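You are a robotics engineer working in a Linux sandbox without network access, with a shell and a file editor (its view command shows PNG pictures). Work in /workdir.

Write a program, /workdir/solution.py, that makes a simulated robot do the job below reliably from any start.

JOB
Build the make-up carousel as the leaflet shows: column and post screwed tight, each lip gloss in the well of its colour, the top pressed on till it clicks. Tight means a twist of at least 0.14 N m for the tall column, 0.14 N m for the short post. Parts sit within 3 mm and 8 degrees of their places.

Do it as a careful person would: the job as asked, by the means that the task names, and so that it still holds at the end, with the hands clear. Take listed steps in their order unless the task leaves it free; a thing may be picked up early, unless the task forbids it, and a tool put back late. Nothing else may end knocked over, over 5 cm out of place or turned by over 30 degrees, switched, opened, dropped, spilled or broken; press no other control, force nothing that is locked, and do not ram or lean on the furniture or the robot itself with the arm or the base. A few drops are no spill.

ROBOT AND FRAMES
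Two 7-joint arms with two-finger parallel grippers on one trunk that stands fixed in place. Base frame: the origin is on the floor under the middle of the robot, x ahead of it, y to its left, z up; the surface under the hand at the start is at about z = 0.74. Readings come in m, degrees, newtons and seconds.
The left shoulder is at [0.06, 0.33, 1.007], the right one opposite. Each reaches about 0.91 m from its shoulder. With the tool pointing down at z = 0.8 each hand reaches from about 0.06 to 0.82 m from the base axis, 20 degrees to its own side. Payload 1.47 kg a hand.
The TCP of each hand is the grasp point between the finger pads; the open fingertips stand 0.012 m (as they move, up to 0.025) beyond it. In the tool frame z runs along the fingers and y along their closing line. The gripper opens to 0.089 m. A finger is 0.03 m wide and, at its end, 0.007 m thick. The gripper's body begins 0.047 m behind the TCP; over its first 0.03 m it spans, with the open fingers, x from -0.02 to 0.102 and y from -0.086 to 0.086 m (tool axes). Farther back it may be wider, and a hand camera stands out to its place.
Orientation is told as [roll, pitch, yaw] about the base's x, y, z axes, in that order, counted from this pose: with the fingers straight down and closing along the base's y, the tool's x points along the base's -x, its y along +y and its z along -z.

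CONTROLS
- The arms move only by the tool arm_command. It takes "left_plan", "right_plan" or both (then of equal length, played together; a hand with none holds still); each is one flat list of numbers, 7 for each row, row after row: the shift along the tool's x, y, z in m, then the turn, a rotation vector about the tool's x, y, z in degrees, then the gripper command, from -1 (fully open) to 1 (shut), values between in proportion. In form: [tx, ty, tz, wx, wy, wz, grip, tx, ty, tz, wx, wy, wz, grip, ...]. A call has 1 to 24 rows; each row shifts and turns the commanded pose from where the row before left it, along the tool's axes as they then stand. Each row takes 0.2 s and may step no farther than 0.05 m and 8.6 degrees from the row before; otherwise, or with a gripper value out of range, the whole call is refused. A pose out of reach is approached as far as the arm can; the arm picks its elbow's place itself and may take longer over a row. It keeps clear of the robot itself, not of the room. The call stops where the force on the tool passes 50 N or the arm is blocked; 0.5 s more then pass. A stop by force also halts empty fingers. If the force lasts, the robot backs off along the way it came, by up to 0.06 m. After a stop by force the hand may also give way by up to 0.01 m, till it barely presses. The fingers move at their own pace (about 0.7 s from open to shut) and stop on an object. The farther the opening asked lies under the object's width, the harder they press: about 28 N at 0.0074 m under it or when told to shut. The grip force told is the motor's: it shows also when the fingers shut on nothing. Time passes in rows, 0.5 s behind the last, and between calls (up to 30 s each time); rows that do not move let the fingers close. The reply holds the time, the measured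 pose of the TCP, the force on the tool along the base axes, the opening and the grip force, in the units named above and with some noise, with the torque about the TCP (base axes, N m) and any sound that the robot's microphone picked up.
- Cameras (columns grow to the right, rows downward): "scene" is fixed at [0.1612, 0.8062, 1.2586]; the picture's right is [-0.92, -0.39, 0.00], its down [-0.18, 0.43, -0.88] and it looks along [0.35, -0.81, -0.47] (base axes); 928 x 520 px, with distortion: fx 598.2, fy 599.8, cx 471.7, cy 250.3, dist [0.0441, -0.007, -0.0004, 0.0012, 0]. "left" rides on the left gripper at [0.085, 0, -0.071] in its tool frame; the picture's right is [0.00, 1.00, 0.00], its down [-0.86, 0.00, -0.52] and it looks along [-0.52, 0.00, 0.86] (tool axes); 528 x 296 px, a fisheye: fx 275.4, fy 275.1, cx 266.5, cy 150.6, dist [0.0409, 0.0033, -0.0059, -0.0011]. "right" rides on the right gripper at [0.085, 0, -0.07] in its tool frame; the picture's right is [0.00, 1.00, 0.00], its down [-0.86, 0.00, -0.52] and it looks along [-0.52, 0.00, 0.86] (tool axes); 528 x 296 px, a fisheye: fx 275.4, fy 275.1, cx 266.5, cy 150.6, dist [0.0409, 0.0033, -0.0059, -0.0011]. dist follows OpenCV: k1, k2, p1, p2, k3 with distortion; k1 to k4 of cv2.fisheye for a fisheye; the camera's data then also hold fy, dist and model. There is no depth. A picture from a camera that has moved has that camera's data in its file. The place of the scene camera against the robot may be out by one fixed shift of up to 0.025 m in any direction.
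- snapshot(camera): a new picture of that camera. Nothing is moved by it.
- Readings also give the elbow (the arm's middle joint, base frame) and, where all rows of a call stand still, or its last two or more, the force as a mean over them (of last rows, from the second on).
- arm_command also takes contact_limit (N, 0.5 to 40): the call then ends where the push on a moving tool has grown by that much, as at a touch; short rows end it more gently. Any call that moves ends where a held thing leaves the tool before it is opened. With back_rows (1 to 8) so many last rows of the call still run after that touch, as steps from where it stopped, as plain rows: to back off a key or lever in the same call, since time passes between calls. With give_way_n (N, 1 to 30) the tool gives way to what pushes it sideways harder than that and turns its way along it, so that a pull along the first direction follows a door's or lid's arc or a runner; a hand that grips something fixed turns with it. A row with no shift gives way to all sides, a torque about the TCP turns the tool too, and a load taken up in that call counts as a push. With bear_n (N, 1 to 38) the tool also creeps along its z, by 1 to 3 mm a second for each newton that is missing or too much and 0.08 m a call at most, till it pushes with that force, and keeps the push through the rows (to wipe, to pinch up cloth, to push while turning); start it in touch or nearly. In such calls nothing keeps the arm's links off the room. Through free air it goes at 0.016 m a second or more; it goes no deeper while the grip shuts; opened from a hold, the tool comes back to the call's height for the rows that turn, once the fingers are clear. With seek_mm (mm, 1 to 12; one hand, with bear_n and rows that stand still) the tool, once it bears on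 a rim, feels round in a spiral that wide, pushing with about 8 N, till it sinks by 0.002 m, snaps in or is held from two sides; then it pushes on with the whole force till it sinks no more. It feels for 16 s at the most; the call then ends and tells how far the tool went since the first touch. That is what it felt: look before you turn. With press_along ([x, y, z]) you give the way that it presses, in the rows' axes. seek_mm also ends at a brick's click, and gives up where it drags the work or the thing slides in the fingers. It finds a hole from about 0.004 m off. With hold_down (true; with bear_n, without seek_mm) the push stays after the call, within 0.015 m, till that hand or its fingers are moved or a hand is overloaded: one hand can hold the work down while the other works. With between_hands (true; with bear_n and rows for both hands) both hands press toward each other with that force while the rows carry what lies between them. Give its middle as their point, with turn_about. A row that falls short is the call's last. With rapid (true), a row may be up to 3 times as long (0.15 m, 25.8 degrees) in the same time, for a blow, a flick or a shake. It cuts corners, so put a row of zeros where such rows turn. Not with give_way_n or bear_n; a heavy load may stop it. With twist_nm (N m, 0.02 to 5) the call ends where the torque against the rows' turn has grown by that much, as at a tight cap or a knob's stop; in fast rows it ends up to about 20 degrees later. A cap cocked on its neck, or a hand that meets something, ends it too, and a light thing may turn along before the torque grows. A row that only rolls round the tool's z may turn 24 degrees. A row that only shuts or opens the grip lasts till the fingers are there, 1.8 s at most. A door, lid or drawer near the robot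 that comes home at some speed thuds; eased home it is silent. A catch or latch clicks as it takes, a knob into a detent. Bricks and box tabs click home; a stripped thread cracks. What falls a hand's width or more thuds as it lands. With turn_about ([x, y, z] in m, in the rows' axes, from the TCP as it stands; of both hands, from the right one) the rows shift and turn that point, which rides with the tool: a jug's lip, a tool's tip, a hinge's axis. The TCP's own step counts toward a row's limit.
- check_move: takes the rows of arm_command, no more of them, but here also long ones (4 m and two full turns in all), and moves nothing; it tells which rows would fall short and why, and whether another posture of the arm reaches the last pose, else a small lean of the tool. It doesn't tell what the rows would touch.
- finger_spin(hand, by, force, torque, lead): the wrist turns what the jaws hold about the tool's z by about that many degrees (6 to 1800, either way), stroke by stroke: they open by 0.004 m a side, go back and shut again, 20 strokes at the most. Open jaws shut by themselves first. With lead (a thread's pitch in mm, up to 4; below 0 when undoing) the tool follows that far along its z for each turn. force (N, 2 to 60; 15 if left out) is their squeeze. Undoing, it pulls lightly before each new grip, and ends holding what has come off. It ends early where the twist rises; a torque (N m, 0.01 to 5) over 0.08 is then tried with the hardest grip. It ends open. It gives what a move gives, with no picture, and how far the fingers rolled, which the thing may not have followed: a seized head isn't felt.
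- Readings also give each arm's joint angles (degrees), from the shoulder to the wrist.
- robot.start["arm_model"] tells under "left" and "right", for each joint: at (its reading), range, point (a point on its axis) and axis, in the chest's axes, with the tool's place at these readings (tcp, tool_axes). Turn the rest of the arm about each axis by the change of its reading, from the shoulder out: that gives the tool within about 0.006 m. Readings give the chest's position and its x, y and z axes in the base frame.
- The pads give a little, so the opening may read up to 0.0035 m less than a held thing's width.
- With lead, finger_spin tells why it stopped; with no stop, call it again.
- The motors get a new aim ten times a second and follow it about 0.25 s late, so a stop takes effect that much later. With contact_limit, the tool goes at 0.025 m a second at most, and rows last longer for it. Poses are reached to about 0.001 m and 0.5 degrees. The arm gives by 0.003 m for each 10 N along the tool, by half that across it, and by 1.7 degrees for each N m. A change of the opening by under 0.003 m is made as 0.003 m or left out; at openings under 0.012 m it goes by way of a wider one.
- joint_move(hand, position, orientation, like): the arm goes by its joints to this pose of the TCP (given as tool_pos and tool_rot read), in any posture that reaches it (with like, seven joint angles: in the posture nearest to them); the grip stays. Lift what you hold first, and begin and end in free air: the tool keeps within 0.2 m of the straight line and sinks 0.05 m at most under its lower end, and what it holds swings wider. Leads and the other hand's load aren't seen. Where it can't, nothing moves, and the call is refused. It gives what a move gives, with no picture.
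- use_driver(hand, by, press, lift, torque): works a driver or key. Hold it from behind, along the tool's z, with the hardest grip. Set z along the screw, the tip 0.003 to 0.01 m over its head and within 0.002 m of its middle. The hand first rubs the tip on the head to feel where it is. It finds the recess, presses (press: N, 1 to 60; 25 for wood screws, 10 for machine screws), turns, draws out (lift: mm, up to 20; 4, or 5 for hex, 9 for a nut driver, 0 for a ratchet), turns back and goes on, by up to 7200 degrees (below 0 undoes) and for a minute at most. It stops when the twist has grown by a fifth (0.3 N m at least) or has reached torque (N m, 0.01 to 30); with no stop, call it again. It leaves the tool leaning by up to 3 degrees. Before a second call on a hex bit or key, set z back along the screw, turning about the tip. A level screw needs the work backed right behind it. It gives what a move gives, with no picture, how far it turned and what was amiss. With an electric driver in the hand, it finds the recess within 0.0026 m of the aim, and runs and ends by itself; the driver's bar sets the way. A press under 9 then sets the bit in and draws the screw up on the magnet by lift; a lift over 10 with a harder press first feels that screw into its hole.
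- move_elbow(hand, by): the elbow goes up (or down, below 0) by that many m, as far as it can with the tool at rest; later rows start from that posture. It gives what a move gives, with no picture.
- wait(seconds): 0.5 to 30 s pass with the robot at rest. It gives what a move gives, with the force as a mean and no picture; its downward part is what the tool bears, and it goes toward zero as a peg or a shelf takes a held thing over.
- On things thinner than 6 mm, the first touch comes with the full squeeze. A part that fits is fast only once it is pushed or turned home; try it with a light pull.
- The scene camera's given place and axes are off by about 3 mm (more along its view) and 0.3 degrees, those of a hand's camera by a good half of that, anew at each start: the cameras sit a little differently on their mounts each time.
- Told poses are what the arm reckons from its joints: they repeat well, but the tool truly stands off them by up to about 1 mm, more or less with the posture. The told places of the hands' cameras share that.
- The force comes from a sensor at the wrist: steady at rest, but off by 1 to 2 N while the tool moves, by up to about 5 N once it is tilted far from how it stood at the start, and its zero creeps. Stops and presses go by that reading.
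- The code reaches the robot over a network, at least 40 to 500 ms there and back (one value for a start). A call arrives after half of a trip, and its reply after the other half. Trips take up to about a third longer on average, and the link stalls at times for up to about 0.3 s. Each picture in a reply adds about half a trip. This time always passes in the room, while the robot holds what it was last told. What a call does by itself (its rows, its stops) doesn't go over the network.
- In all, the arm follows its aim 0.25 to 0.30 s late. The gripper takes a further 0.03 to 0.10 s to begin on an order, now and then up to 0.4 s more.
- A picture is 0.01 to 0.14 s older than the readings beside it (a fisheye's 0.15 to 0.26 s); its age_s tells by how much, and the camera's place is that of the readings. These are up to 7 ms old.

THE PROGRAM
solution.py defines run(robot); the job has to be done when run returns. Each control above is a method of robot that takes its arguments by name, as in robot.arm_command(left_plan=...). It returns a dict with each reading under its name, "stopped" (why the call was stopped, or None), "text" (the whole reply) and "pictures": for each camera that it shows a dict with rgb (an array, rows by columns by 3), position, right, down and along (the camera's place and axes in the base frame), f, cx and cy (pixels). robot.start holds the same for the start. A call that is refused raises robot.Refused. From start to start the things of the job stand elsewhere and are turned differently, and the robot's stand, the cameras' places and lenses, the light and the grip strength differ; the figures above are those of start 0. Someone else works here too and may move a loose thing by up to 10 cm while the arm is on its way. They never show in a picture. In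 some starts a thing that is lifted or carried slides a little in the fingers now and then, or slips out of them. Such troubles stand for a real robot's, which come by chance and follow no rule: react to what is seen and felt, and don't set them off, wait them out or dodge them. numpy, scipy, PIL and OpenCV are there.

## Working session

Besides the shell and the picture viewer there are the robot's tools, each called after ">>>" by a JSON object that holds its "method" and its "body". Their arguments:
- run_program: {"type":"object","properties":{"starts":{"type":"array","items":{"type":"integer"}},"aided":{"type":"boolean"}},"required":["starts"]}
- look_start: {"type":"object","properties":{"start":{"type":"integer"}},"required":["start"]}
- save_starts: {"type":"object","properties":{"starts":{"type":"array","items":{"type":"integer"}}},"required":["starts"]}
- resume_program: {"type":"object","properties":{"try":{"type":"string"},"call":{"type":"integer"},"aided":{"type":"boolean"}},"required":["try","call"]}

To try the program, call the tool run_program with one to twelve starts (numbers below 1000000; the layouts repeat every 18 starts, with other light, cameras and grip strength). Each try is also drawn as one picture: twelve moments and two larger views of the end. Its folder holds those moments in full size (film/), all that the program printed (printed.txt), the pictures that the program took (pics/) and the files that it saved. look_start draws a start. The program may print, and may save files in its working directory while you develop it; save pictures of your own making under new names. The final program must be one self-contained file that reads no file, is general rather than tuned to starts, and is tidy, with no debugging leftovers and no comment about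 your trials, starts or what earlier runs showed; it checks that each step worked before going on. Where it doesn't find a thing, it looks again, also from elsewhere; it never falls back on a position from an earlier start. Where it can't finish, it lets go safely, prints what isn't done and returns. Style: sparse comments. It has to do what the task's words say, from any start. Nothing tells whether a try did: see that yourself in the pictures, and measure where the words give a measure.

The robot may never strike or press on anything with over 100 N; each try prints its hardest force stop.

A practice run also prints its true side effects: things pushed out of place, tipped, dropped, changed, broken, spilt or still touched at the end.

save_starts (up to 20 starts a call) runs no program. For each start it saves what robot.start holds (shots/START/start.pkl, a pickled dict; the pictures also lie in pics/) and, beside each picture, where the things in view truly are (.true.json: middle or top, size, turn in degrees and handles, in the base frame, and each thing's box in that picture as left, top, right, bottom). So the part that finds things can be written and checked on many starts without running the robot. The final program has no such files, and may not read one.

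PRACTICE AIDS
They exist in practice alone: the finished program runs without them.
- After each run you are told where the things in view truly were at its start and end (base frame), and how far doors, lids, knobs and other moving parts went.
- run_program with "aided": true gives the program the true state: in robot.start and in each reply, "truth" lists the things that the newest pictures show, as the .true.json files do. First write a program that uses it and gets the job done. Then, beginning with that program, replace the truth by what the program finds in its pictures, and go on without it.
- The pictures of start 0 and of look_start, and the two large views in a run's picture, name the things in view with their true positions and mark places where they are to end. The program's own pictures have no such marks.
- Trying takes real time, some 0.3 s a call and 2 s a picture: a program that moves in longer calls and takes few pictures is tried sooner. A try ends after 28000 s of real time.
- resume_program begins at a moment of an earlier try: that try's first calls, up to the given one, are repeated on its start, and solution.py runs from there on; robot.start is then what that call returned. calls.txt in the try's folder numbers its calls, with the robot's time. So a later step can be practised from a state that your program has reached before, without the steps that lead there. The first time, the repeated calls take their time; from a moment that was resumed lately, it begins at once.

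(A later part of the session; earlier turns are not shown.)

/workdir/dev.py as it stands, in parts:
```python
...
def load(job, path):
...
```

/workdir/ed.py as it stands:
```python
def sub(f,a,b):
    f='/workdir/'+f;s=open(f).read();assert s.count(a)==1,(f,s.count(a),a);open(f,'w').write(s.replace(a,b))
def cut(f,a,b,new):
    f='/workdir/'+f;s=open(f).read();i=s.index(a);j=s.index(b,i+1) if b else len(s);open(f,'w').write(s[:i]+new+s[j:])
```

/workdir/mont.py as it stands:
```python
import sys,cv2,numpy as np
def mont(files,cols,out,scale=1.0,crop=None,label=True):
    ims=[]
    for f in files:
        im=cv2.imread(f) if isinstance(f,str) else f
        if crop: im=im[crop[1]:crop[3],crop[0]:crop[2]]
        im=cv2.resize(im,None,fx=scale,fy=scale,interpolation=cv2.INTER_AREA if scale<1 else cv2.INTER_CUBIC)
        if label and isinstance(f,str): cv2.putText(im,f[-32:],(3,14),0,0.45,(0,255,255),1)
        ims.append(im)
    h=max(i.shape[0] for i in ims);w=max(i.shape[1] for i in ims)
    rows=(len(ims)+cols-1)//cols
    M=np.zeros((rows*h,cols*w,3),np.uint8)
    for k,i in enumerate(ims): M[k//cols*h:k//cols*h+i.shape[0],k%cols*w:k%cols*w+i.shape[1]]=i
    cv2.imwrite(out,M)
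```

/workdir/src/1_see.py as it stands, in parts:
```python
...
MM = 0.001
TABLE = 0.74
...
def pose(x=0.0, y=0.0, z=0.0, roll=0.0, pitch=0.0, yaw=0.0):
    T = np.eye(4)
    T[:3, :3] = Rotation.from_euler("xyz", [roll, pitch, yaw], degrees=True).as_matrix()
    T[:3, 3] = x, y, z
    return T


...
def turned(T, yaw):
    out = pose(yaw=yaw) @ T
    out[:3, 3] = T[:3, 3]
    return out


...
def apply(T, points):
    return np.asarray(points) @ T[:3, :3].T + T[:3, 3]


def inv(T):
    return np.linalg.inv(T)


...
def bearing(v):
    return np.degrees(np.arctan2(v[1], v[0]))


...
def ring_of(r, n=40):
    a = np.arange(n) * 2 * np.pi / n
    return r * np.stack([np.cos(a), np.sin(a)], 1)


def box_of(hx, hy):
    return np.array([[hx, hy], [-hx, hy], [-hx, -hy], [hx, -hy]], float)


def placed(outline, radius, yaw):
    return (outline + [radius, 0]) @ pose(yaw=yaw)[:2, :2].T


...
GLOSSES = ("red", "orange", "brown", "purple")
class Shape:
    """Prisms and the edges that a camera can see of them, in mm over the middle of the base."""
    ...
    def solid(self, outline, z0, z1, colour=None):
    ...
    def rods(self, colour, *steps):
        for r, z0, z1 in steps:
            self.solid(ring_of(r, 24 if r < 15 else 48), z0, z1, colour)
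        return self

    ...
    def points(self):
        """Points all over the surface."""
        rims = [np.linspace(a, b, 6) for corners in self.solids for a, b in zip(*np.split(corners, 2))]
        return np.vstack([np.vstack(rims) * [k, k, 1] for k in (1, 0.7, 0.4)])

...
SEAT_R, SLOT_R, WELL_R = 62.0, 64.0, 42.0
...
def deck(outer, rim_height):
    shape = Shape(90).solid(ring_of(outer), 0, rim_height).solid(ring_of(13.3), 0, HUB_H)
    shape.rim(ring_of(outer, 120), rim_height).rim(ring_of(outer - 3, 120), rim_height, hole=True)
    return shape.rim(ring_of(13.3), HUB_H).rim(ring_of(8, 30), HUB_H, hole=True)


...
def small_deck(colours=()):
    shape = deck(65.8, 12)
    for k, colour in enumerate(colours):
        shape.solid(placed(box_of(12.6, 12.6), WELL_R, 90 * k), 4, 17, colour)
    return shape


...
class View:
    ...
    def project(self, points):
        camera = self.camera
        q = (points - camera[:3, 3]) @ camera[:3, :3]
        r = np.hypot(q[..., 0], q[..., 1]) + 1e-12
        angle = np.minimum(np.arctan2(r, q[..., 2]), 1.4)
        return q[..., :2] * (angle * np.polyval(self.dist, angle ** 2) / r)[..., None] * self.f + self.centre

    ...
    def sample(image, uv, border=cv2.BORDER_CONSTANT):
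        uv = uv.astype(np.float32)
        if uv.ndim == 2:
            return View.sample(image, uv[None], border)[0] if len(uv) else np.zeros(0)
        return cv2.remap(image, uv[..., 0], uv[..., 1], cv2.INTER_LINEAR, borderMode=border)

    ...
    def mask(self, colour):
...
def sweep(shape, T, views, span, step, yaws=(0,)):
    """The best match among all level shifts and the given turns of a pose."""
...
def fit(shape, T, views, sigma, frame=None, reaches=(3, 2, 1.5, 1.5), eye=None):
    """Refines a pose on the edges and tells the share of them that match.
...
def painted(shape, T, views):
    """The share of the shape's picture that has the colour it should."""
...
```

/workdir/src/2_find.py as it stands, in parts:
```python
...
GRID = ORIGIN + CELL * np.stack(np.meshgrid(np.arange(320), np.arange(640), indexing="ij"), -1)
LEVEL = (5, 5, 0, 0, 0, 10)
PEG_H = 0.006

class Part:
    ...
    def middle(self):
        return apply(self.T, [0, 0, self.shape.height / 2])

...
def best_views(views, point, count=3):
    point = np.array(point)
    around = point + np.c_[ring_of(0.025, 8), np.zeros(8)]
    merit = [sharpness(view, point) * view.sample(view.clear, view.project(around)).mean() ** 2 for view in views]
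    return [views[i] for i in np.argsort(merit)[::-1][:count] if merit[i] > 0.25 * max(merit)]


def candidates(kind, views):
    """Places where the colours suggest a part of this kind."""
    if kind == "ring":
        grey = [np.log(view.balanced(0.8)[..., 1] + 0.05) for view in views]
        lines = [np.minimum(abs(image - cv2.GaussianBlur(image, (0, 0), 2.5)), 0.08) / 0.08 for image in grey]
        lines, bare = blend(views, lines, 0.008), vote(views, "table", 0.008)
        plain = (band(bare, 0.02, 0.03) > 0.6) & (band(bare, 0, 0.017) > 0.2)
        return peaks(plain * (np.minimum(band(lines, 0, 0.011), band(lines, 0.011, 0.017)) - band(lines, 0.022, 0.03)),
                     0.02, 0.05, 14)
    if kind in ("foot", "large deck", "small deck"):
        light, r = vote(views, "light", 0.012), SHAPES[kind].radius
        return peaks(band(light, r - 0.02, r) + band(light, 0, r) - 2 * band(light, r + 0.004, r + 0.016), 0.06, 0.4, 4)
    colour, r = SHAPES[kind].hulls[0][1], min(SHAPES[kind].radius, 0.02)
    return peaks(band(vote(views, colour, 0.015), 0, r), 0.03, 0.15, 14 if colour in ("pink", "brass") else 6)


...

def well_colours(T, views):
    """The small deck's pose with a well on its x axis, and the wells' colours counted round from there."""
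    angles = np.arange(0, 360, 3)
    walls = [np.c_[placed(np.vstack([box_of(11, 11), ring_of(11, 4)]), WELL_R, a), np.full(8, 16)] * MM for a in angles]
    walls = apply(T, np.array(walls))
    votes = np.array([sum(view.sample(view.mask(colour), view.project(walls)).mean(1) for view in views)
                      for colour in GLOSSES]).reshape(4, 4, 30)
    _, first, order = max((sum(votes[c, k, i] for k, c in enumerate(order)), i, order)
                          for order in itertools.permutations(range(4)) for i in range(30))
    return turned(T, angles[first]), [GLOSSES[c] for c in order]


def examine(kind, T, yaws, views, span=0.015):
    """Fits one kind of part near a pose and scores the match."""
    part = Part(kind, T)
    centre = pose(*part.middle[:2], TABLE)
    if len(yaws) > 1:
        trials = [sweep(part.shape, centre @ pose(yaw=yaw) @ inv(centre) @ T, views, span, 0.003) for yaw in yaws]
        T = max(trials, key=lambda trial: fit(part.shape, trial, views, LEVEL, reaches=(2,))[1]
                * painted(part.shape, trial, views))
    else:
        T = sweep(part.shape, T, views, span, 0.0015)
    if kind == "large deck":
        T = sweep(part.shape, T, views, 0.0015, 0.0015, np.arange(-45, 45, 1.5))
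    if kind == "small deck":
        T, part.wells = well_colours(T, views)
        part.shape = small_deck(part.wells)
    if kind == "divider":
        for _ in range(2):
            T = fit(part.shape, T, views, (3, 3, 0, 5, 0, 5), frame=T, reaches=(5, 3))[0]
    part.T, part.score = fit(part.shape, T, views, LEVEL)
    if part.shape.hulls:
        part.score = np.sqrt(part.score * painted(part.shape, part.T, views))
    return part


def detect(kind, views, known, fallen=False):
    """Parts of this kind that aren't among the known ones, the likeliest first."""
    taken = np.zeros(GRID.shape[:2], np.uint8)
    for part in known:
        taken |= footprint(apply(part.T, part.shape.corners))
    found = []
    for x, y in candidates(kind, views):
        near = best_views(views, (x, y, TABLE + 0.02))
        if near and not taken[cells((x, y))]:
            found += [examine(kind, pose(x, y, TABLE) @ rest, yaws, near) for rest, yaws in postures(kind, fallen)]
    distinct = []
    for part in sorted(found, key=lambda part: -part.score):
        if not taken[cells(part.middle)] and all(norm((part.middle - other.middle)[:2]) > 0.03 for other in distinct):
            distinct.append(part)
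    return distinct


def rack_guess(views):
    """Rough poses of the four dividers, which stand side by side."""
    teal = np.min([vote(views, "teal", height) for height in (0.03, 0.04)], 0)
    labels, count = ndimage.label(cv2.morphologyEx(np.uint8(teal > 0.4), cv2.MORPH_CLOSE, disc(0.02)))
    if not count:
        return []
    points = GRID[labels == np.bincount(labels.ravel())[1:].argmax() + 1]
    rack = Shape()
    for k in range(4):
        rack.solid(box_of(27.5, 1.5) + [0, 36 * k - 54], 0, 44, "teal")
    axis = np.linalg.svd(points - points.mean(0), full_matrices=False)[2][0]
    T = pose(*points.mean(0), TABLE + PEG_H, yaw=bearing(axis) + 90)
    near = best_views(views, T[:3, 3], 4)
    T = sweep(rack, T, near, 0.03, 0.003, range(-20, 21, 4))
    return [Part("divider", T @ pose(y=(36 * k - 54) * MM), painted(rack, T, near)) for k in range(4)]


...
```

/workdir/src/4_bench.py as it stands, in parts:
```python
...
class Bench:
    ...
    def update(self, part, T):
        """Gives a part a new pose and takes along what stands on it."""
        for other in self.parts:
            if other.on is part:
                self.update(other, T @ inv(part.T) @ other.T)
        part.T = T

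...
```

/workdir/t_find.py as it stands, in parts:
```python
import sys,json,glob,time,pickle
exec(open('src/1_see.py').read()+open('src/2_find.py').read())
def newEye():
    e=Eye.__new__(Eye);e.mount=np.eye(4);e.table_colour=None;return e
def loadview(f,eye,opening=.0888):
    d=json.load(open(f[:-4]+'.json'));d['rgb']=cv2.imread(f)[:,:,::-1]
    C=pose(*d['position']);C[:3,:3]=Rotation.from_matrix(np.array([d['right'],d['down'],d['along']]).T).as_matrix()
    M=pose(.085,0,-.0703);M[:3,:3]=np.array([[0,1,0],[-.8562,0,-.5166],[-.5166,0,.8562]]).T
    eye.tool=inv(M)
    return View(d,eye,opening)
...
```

>>> {"method": "resume_program", "body": {"try": "013_start0", "call": 189}}

```text
start 0: the program ran to its end; ended at 912 s after 231 calls; force stops 0; side effects: none; picture: runs/017_start0/film.png
truly, at the start (base frame, m): carousel foot middle [0.654, -0.098, 0.773], turned 70.0 degrees; bearing ring middle [0.729, 0.044, 0.744], turned 96.0 degrees; bearing ring middle [0.515, -0.083, 0.744], turned 84.0 degrees; divider middle [0.428, 0.28, 0.768], turned -90.0 degrees; brush pot middle [0.696, 0.21, 0.763], turned 48.0 degrees; divider middle [0.461, 0.28, 0.768], turned -90.0 degrees; brush pot middle [0.637, 0.05, 0.763], turned -124.0 degrees; divider middle [0.5, 0.28, 0.768], turned -90.0 degrees; brush pot middle [0.58, 0.331, 0.763], turned -92.0 degrees; divider middle [0.536, 0.28, 0.768], turned -90.0 degrees; brush pot middle [0.455, 0.426, 0.763], turned -126.0 degrees; lip gloss middle [0.574, -0.476, 0.771], turned -118.0 degrees; lip gloss middle [0.538, -0.555, 0.771], turned -88.0 degrees; lip gloss middle [0.827, -0.445, 0.771], turned 4.0 degrees; lip gloss middle [0.43, -0.131, 0.771], turned 28.0 degrees;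 large deck middle [0.48, 0.12, 0.754], turned -80.0 degrees
truly, at the end (base frame, m): carousel foot middle [0.551, -0.076, 0.773], turned 100.0 degrees; bearing ring middle [0.729, 0.044, 0.744], turned 96.0 degrees; divider middle [0.428, 0.28, 0.768], turned -90.0 degrees; brush pot middle [0.696, 0.21, 0.763], turned 48.0 degrees; divider middle [0.461, 0.28, 0.768], turned -90.0 degrees; brush pot middle [0.637, 0.05, 0.763], turned -124.0 degrees; divider middle [0.514, -0.129, 0.791], turned -127.0 degrees; brush pot middle [0.58, 0.331, 0.763], turned -92.0 degrees; divider middle [0.536, 0.28, 0.768], turned -90.0 degrees; brush pot middle [0.542, -0.016, 0.792], turned 60.0 degrees; lip gloss middle [0.574, -0.476, 0.771], turned -118.0 degrees; lip gloss middle [0.538, -0.555, 0.771], turned -88.0 degrees; lip gloss middle [0.827, -0.445, 0.771], turned 4.0 degrees; lip gloss middle [0.619, -0.359, 0.771], turned 28.0 degrees; large deck middle [0.551, -0.077, 0.779], turned -127.0 degrees; small deck middle [0.456, -0.275, 0.754], turned 33.0 degrees
 0.7) pre [0.8 1.1] IN  [0.1 1. ] z4.0 F [ 0.2 -0.2 -0.1] deck [-0.3 -0.  -1.1]
(0, -0.7) pre [-0.1 -0.8] IN  [-0.2 -0.2] z4.5 F [ 0.4 -0.6 -0.2] deck [-0.   0.4 -0. ]
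(0.7, 0) pre [ 1.1 -0. ] IN  [ 1.6 -0.4] z5.2 F [ 0.5 -0.5 -0.2] deck [-0.  -0.3 -0.7]
(-0.7, 0) pre [-0.   0.3] IN  [-0.2  0.3] z4.4 F [ 0.4 -0.5  0. ] deck [-0.1 -0.1 -0.2]
(0, 1.4) pre [0.4 1.3] IN  [0.5 1.3] z4.7 F [ 0.4 -0.6 -0.3] deck [-0.1  0.4 -1.5]
(0, -1.4) pre [ 0.1 -1.5] IN  [ 0.3 -1.3] z4.9 F [ 0.1 -0.7 -0.4] deck [ 0.1 -0.   0.4]
(1.4, 0) pre [ 1.4 -0.2] IN  [1. 0.] z4.3 F [ 0.1 -0.6 -0.1] deck [-0.2  0.1 -0.1]
(-1.4, 0) pre [-1.4 -0.2] IN  [-0.9  0.1] z4.2 F [ 0.1 -0.5  0. ] deck [ 0.3  0.1 -0.5]
(0, 0) pre [0.4 0.1] IN  [-0.5 -0.4] z4.5 F [ 0.1 -0.6 -0.3] deck [ 0.  -0.2  0.1]
(0, 0) pre [0.2 0.2] IN  [ 0.  -0.3] z5.0 F [ 0.3 -0.6 -0.2] deck [-0.4  0.1 -0.1]
6 hold divider 1.00 [-0.5  0.1  0.2 -0.   0.7  0.3] F-0.4
7 try 0.0 0.0 pre[0.2 0.1] at[ 0.3 -0.2] z4.8 F[ 0.1 -0.7  0. ] 
8 home [ 0.4 -0.9 -1.1  0.2 -0.1 -0.1] F[-0.4 -0.5  3.6] 
True
9 sight pot 0.95 [ 0.1  0.4  0.   0.  -0.   0.2]
10 took left 0.0396 [ 0.1 -0.4 -0.3] [  -3.9    0.    56.3  179.7   -0.1 -120. ]
11 hold pot 0.82 [-1.1  0.2  0.1 -0.1 -1.1 -0.1] F-0.5
12 hold pot 0.78 [-1.1  0.2  0.2 -0.1 -0.9 -0.1] F-0.7
13 sight large deck 0.74 [ 0.6 -0.  -0.   0.   0.   0.1]
SAVED pot call + 127
(0, 0) pre [0.5 0.4] IN  [0.2 0.5] z2.9 F [ 0.3 -0.4 -0.3] deck [-0.1  0.3  0. ]
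(0, 0.7) pre [0.2 0.9] IN  [0.  0.8] z2.9 F [ 0.5 -0.6 -0.2] deck [ 0.1 -0.  -0.1]
(0, -0.7) pre [-0.  -0.7] IN  [ 0.  -0.3] z2.7 F [ 0.6 -0.6  0.1] deck [-0.1  0.1  0.3]
(0.7, 0) pre [0.6 0.1] IN  [ 0.3 -0. ] z2.6 F [ 0.3 -0.6 -0.2] deck [ 0.  -0.1  0.1]
(-0.7, 0) pre [-0.8 -0.2] IN  [-1.  -0.5] z3.7 F [ 0.3 -0.6 -0.6] deck [-0.2 -0.1  0.2]
(0, 1.4) pre [-0.   1.6] IN  [-0.1  1.4] z2.5 F [ 0.2 -0.9 -0.5] deck [ 0.1  0.  -0.4]
(0, -1.4) pre [ 0.  -1.2] IN  [-0.4 -0.8] z2.7 F [ 0.1 -0.7 -0.6] deck [-0.  -0.   0.7]
(1.4, 0) pre [ 0.8 -0. ] IN  [0.4 0.1] z4.0 F [ 0.4 -2.4  0.1] deck [-0.  -0.1 -0.6]
(-1.4, 0) pre [-0.8 -0.4] IN  [-0.7 -0.6] z3.6 F [ 0.2 -0.3 -0.2] deck [-0.3  0.2  0.3]
(0, 0) pre [-0.   0.3] IN  [-0.4  0.4] z2.2 F [ 0.6 -0.4  0.1] deck [-0. -0.  0.]
(0, 0) pre [-0.4 -0.7] IN  [-0.  -0.3] z2.5 F [ 0.5 -0.2  0. ] deck [0.1 0.  0.9]
14 hold pot 0.74 [-1.   0.3  0.2 -0.1 -0.8 -0.1] F-0.2
15 try 0.0 0.0 pre[-0.4  0.2] at[-0.3  0.1] z3.7 F[ 0.3 -0.4 -0.4] 
16 home [ 0.8 -1.1 -0.6 -0.2 -0.1 -0.1] F[-0.5  0.3  3.2] 
True
SAVED two call + 231
```

```bash
cd /workdir
tail -1 runs/017_start0/calls.txt; head -12 runs/017_start0/printed.txt | cut -c1-160; ls runs | tr '\n' ' '; cat src/5_handle.py src/6_job.py; sed -n '/def sight/,$p' src/4_bench.py
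```

```text
420 912.2 s arm_command
1 sight divider 0.66 [ 0.1 -2.  -0.  -0.  -0.8 -3.1]
2 took left 0.0032 [-2.7 -0.7  0.3] [ -10.1    0.    53.7 -180.    -0.  -180. ]
3 hold divider 0.80 [-0.5  0.4  0.1 -0.2  0.7  0.3] F-0.4
4 hold divider 0.98 [-0.7  0.   0.2 -0.   0.8  0.3] F-0.3
5 sight large deck 0.75 [-0.1 -0.6  0.   0.   0.  -0. ]
SAVED divider call + 15
(0, 0) pre [-0.2 -0.6] IN  [ 0.1 -0.5] z4.2 F [ 0.1 -0.4 -0.2] deck [-0.1  0.  -0.3]
(0, 0.7) pre [0.8 1.1] IN  [0.1 1. ] z4.0 F [ 0.2 -0.2 -0.1] deck [-0.3 -0.  -1.1]
(0, -0.7) pre [-0.1 -0.8] IN  [-0.2 -0.2] z4.5 F [ 0.4 -0.6 -0.2] deck [-0.   0.4 -0. ]
(0.7, 0) pre [ 1.1 -0. ] IN  [ 1.6 -0.4] z5.2 F [ 0.5 -0.5 -0.2] deck [-0.  -0.3 -0.7]
(-0.7, 0) pre [-0.   0.3] IN  [-0.2  0.3] z4.4 F [ 0.4 -0.5  0. ] deck [-0.1 -0.1 -0.2]
(0, 1.4) pre [0.4 1.3] IN  [0.5 1.3] z4.7 F [ 0.4 -0.6 -0.3] deck [-0.1  0.4 -1.5]
002_start0 003_start0 004_start0 005_start0 005_start1 005_start2 005_start3 005_start4 005_start5 005_start6 005_start7 005_start8 006_start0 007_start0 008_start0 009_start0 010_start0 011_start0 012_start0 013_start0 014_start0 015_start0 016_start0 017_start0 

# ---------------------------------------------------------------- picking up and setting down

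# The width between the jaws and the height of the fingertips over the part's base, in mm.
GRIPS = {"foot": (15, 28), "ring": (34, 1.2), "large deck": (28, 10), "small deck": (28, 10), "column": (24.5, 48),
         "post": (24.5, 8), "divider": (3, 29), "pot": (40, 32), "top": (14, 19), **dict.fromkeys(GLOSSES, (18, 41))}
# How far the TCP stands to the camera's side of a part, which keeps the wrist off the column.
OFFSETS = {"divider": 10, "pot": 4}
LEANS = (0, 8, -8, 16, -16, 24, -24, 32, -32)
SLACK = 0.012
MARGINS = {0.0025: np.inf, 0.006: 1.5, 0.012: 0.5, 0.02: 0.2}


def grip_width(part):
    return GRIPS[part.kind][0] * MM


def grasp(part, lean):
    """The tool's pose in the frame of an upright part."""
    offset, tip = OFFSETS.get(part.kind, 0), GRIPS[part.kind][1]
    if part.kind == "ring":
        offset = -7 * np.sign(lean)
        tip += 8 * abs(np.sin(np.radians(lean)))
    T = tool_at(0, 0, 0, 0, lean)
    return moved(T, *UP * tip * MM - apply(T, [-offset * MM, 0, fingertip(grip_width(part))]))


def turns(part):
    return [pose(yaw=yaw) for yaw in range(0, 360, part.shape.period if part.kind in GLOSSES + ("divider",) else 15)]


class Handler(Bench):
    def costs(self, arm, poses, part):
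        """How awkward it is for the hand to stand round the part in each pose."""
        stretch, roll = np.array([arm.wrist(moved(T, z=0.05)) for T in poses]).T
        cost = np.where(stretch > STRETCH, np.inf, 20 * np.maximum(0, stretch - 0.6))
        cost += 0.06 * np.maximum(0, abs(roll - 180) - 150) + 0.0005 * abs(arm.side * roll - arm.spin(arm.aim))
        for margin, weight in MARGINS.items():
            points = hand_points(round(grip_width(part) + SLACK, 3), max(0.006, margin))
            left = np.flatnonzero(np.isfinite(cost))
            if len(left):
                cost[left] += np.where(rise([poses[i] for i in left], points, self.heights(margin, part)) > 0, weight, 0)
        return cost

    def plan(self, part, places):
        """The arm and the grasp that best serve to take the part to one of the places."""
        best = (np.inf, None, None)
        for lean, arm in itertools.product(LEANS, self.arms):
            cost = abs(lean) / 8 + 0.3 * (arm is not self.active)
            if cost < best[0]:
                grasps = [turn @ grasp(part, lean) for turn in turns(part)]
                picks = self.costs(arm, [part.T @ G for G in grasps], part)
                if picks.min() + cost < best[0]:
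                    cost += picks.min() + self.costs(arm, [T @ G for T in places for G in grasps], part).min()
                    best = min(best, (cost, arm, grasps[picks.argmin()]), key=lambda choice: choice[0])
        return best[1:]

    def over(self, arm, T, part):
        """The tool's pose raised till the open hand is clear of the part and of all round it."""
        clear = rise([T], hand_points(0.089, 0.012), self.heights(0.012))[0] + 0.012
        top = apply(part.T, part.shape.corners)[:, 2].max()
        return moved(T, z=max(clear, top + 0.04 - T[2, 3]))

    def approach(self, part, choose):
        """Brings the chosen hand over the part, looks at it closely and gives the arm and the tool's pose."""
        for _ in range(5):
            arm, G = choose()
            if arm is None:
                raise Trouble(f"no way to take the {part}")
            arm.grip, before = -1.0, part.T
            self.travel(arm, self.over(arm, part.T @ G, part))
            if not self.sight(arm.look(), part):
                self.search(part)
            elif norm(part.T[:3, 3] - before[:3, 3]) < 0.008:
                if part.shape.period == 90:
                    G = pose(yaw=90 * round(bearing(inv(part.T) @ before[:, 0]) / 90)) @ G
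                return arm, part.T @ G
        raise Trouble(f"the {part} isn't where it was")

    def take(self, arm, part, T, width):
        """Goes down round the part, grips it and lifts it clear."""
        above = moved(T, z=arm.aim[2, 3] - T[2, 3])
        arm.grip = jaws(width + SLACK)
        arm.line(above, rest=2)
        drift = (arm.aim - arm.tool)[:3, 3] * [1, 1, 0]
        if arm.line(moved(T, *drift), 0.005, contact_limit=5):
            arm.set_opening(0)
            if -0.0045 < arm.opening - width < 0.002:
                miss = difference(np.eye(4), inv(arm.tool) @ T) * [1, 0, 1, 0, 1, 0]
                arm.held, arm.hold = part, twist(miss) @ inv(T) @ part.T
                trace("took", None, None, None, f"{arm.name} {arm.opening:.4f} {arm.force} {vec(arm.hold)}")
                arm.line(moved(arm.aim, *0.02 * (part.T[:3, 2] if part.upright else UP)), 0.005)
                arm.line(moved(arm.aim, z=max(0, above[2, 3] - arm.aim[2, 3])), rest=2)
                return
            arm.set_opening(width + SLACK)
        arm.line(above)
        raise Trouble(f"no grip on the {part}")

    def pick(self, part, places):
        arm, T = self.approach(part, lambda: self.plan(part, places))
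        self.take(arm, part, T, grip_width(part))
        self.check_hold(arm, arm.look())
        return arm

    def check_hold(self, arm, view):
        part = arm.held
        T, share = fit(part.shape, arm.tool @ arm.hold, [view], (2, 0.3, 0.3, 0.3, 3, 1), frame=arm.tool)
        self.update(part, arm.tool @ arm.hold)
        trace("hold", view, part.shape, T, f"{part} {share:.2f} {dif(arm.hold, inv(arm.tool) @ T)} F{arm.force[2]}")

    def release(self, arm):
        part, width = arm.held, arm.opening
        self.update(part, arm.tool @ arm.hold)
        arm.set_opening(width + SLACK)
        arm.held = None
        top = apply(part.T, part.shape.corners)[:, 2].max()
        arm.line(moved(arm.aim, z=top + 0.04 - arm.aim[2, 3]), 0.01)

    def best_place(self, arm, places):
        """The held part's pose, at one of the places, that suits the hand best."""
        poses = [T @ turn for T in places for turn in turns(arm.held)]
        cost = self.costs(arm, [T @ inv(arm.hold) for T in poses], arm.held)
        return poses[cost.argmin()]

    def set_down(self, arm, T):
        part, goal = arm.held, T @ inv(arm.hold)
        self.travel(arm, moved(goal, z=0.015))
        arm.line(moved(goal, z=0.004), 0.005)
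        arm.line(moved(goal, z=-0.004), 0.0012, contact_limit=3)
        trace("down", None, None, None, f"{arm.stopped} {dif(goal, arm.tool)} {arm.force}")
        self.release(arm)
        self.update(part, T)

    def gaps(self, part):
        """The distance of each cell from the part."""
        return ndimage.distance_transform_edt(1 - footprint(apply(part.T, part.shape.corners))) * CELL

    def stretch_map(self, arm):
        return norm(GRID - arm.shoulder[:2])

    def shift(self, part, xy):
        place = moved(part.T, *xy - part.T[:2, 3])
        arm = self.pick(part, [place])
        self.set_down(arm, self.best_place(arm, [place]))


# ---------------------------------------------------------------- the job

SEARCH = [(0, 0), (0, 0), *ring_of(1.3, 6), *ring_of(2.6, 12)]


class Job(Handler):
    def insert(self, arm, goal, lead, entry):
        """Lowers the held part to its seat. It can first touch at the height lead; its close fit begins at entry."""
        home = goal[2, 3]
        arm.line(moved(goal, z=lead + 0.003), 0.005)
        if lead > entry and not arm.lower(home + entry + 0.002, 0.002, 4):
            trace("lead", None, None, None, f"{dif(goal, arm.tool)}")
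            return False
        for x, y in SEARCH:
            arm.settle(moved(goal @ pose(x * MM, y * MM), z=entry + 0.002))
            pre = (inv(goal) @ arm.tool)[:2, 3] * 1e3
            arm.lower(home + entry - 0.005, 0.0007, 4)
            trace("try", None, None, None, f"{x:.1f} {y:.1f} pre{pre} at{(inv(goal) @ arm.tool)[:2, 3] * 1e3} z{dif(goal, arm.tool)[2]:.1f} F{arm.force} {'HIT' if arm.stopped else ''}")
            if arm.tool[2, 3] < home + entry - 0.0035:
                arm.lower(home - 0.003, 0.002, 6)
                trace("home", None, None, None, f"{dif(goal, arm.tool)} F{arm.force} {'HIT' if arm.stopped else ''}")
                return abs(arm.tool[2, 3] - home) < 0.002
        return False
    def sight(self, view, part, span=0.012):
        """Measures a part anew and tells whether it stands about where it should."""
        view = self.unhidden(view, part)
        yaws = range(-12, 13, 4) if part.kind in GLOSSES + ("divider",) or not part.upright else (0,)
        seen = examine(part.kind, part.T, yaws, [view], span)
        trace("sight", view, seen.shape, seen.T, f"{part} {seen.score:.2f} {dif(part.T, seen.T)}")
        if seen.score > 0.8 * SURE:
            self.update(part, seen.T)
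            part.shape, part.wells = seen.shape, seen.wells
        return seen.score > 0.8 * SURE

    def calibrate(self, arm, deck):
        """Finds the camera's true place on the hand by turning it over a deck."""
        for _ in range(3):
            poses = [tool_at(*deck.T[:2, 3], TABLE + 0.085, bearing(deck.middle - arm.shoulder) + arm.side * turn)
                     for turn in (50, 170, 290)]
            up = max(0, rise(poses, hand_points(0.089, 0.015), self.heights(0.015)).max() + 0.015)
            views, seen = [], []
            for T in poses:
                self.travel(arm, moved(T, z=up))
                views.append(self.unhidden(arm.look(), deck))
                seen.append(examine(deck.kind, deck.T, (0,), views[-1:]))
            if all(part.score > 0.3 and norm(part.middle - seen[0].middle) < 0.012 for part in seen):
                deck.shape, deck.wells = seen[-1].shape, seen[-1].wells
                T = moved(seen[-1].T, *np.mean([part.middle for part in seen], 0) - seen[-1].middle)
                spots = [apply(inv(view.tool), part.middle - T[:3, 3] + view.tool[:3, 3])[:2] for view, part in zip(views, seen)]
                arm.eye.mount = arm.eye.mount @ pose(*-np.mean(spots, 0) @ (inv(views[0].tool) @ views[0].camera)[:2, :3])
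                deck.T, share = fit(deck.shape, T, views, (3, 3, .3, .15, .15, 3), reaches=(5, 3, 2, 1.5, 1.5), eye=arm.eye)
                return share
            self.search(deck)
```

```bash
cd /workdir && python3 - <<'E'
from ed import *
cut('src/2_find.py','def well_colours','def detect','''def well_colours(T, views):
    """The small deck's pose with the red well on its x axis, and the wells' colours counted round from there."""
    angles = np.arange(0, 360, 3)
    walls = [np.c_[placed(np.vstack([box_of(11, 11), ring_of(11, 4)]), WELL_R, a), np.full(8, 16)] * MM for a in angles]
    walls = apply(T, np.array(walls))
    votes = {colour: sum(view.sample(view.mask(colour), view.project(walls)).mean(1) for view in views)
             for colour in GLOSSES}
    _, first, order = max((sum(votes[colour][(i + 30 * k) % 120] for k, colour in enumerate(order)), i, order)
                          for order in itertools.permutations(GLOSSES) if order[0] == "red" for i in range(120))
    return turned(T, angles[first]), order


def examine(kind, T, yaws, views, span=0.015, wells=None):
    """Fits one kind of part near a pose and scores the match."""
    part = Part(kind, T)
    centre, sigma = pose(*part.middle[:2], TABLE), (5, 5, 0, 0, 0, 10 if part.shape.period or not part.upright else 0)
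    trials = [centre @ pose(yaw=yaw) @ inv(centre) @ T for yaw in yaws]
    if kind == "divider" and part.upright:
        trials = [pose(*T[:3, 3], yaw=bearing(T[:, 0]), roll=lean) for lean in (-4, -2, 0, 2, 4)]
        sigma = (5, 5, 0, 1.5, 0, 2)
    trials = [sweep(part.shape, trial, views, span, 0.003 if len(yaws) > 1 else 0.0015) for trial in trials]
    if len(trials) > 1:
        trials = [fit(part.shape, trial, views, sigma, frame=trial if part.upright else None, reaches=(3, 2))
                  for trial in trials]
        trials = [max(trials, key=lambda trial: trial[1] * painted(part.shape, trial[0], views))[0]]
    T = trials[0]
    if kind == "small deck":
        T, part.wells = (T, wells) if wells else well_colours(T, views)
        part.shape = small_deck(part.wells)
    if kind in DECKS:
        T = sweep(part.shape, T, views, 0.0015, 0.0015, np.arange(-45, 45, 1.5))
    part.T, part.score = fit(part.shape, T, views, sigma, frame=T if part.upright else None)
    if part.shape.hulls:
        part.score = np.sqrt(part.score * painted(part.shape, part.T, views))
    return part


''')
sub('src/2_find.py','LEVEL = (5, 5, 0, 0, 0, 10)\nPEG_H = 0.006','DECKS = ("large deck", "small deck")\nPEG_H, RACK_H = 0.008, 0.006')
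sub('src/2_find.py','if kind in ("foot", "large deck", "small deck"):','if kind == "foot" or kind in DECKS:')
sub('src/2_find.py','''    T = pose(*points.mean(0), TABLE + PEG_H, yaw=bearing(axis) + 90)
    near = best_views(views, T[:3, 3], 4)
    T = sweep(rack, T, near, 0.03, 0.003, range(-20, 21, 4))
''','''    T = pose(*points.mean(0), TABLE + RACK_H, yaw=bearing(axis) + 90)
    near = best_views(views, T[:3, 3], 4)
    T = fit(rack, sweep(rack, T, near, 0.03, 0.003, range(-20, 21, 2)), near, (3, 3, 0, 0, 0, 3))[0]
''')
E
cat > /tmp/t.py <<'E'
exec(open('t_find.py').read().split("if __name__")[0])
from mont import mont
st=pickle.load(open('runs/006_start0/state_cal.pkl','rb'));e=newEye();vars(e).update(st['arms'][1]['eye'])
D='runs/003_start0/pics/%s_right.png'
vs=[loadview(D%n,e) for n in('111','113','116','131','133')]
def col(L1=64,L2=102.7,L3=115,r=12.25): return Shape().rods("brass", (r, 0, L1), (7.5, L1, L2), (3.7, L2, L3))
T=sweep(col(),pose(.514,-.425,.746),vs,.005,.001)
def best(f,name,vals,T,vs,sig=(3,3,0,0,0,0)):
    print(name,[(v,round(float(fit(f(v),T,vs,sig)[1]),3)) for v in vals])
for z in(.744,.745,.746,.747,.748,.749):
    T[2,3]=z;t,s=fit(col(),T,vs,(3,3,0,0,0,0));print(z,t[:2,3].round(4),round(s,3),end='; ')
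t,s=fit(col(),T,vs,(3,3,3,0,0,0));print(t[:3,3],s)
T[2,3]=.748
best(lambda v:col(L1=v),'L1',range(60,68),T,vs);best(lambda v:col(L2=v),'L2',range(98,106),T,vs);best(lambda v:col(L3=v),'L3',range(110,118),T,vs)
vs=[loadview(D%n,e) for n in('073','076','078')]
def post(L1=27,L2=55,L3=63,r=12.25,r2=8,r3=4): return Shape().rods("brass", (r, 0, L1), (r2, L1, L2), (r3, L2, L3))
P=[d['T'] for d in st['parts'] if d['kind']=='post'][0];P,s=fit(post(),sweep(post(),P,vs,.006,.001),vs,(3,3,0,0,0,5));print(s)
S=(3,3,0,0,0,2)
best(lambda v:post(L1=v),'L1',range(24,31),P,vs,S);best(lambda v:post(L2=v),'L2',range(51,59),P,vs,S);best(lambda v:post(L3=v),'L3',range(60,68),P,vs,S)
vs=[loadview(D%n,e) for n in('086','088','091')]
d=[d for d in st['parts'] if d['kind']=='small deck'][0]
def sd(R=42,h=17,w=12.6):
    s=deck(65.8,12)
    for k,c in enumerate(d['wells']): s.solid(placed(box_of(w,w),R,90*k),4,h,c)
    return s
S=(3,3,.5,0,0,3)
best(lambda v:sd(R=v),'R',(41,41.5,42,42.5,43,43.5),d['T'],vs,S);best(lambda v:sd(h=v),'h',range(14,22),d['T'],vs,S);best(lambda v:sd(w=v),'w',(12,12.3,12.6,13,13.3),d['T'],vs,S)
E
python3 /tmp/t.py
```

```text
0.744 [ 0.5147 -0.4277] 0.353; 0.745 [ 0.5146 -0.4285] 0.319; 0.746 [ 0.5146 -0.4288] 0.325; 0.747 [ 0.5146 -0.4288] 0.328; 0.748 [ 0.5146 -0.4286] 0.345; 0.749 [ 0.5146 -0.4287] 0.347; [ 0.514621   -0.42865712  0.74867706] 0.34871933
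L1 [(60, 0.339), (61, 0.337), (62, 0.332), (63, 0.329), (64, 0.345), (65, 0.337), (66, 0.338), (67, 0.328)]
L2 [(98, 0.328), (99, 0.337), (100, 0.341), (101, 0.338), (102, 0.348), (103, 0.346), (104, 0.342), (105, 0.34)]
L3 [(110, 0.356), (111, 0.356), (112, 0.344), (113, 0.345), (114, 0.344), (115, 0.345), (116, 0.351), (117, 0.337)]
0.56284726
L1 [(24, 0.535), (25, 0.556), (26, 0.591), (27, 0.563), (28, 0.488), (29, 0.506), (30, 0.508)]
L2 [(51, 0.513), (52, 0.517), (53, 0.519), (54, 0.516), (55, 0.563), (56, 0.555), (57, 0.533), (58, 0.514)]
L3 [(60, 0.556), (61, 0.56), (62, 0.557), (63, 0.563), (64, 0.603), (65, 0.62), (66, 0.547), (67, 0.547)]
R [(41, 0.673), (41.5, 0.675), (42, 0.686), (42.5, 0.693), (43, 0.695), (43.5, 0.734)]
h [(14, 0.653), (15, 0.662), (16, 0.672), (17, 0.686), (18, 0.664), (19, 0.676), (20, 0.655), (21, 0.631)]
w [(12, 0.685), (12.3, 0.71), (12.6, 0.686), (13, 0.662), (13.3, 0.665)]
```

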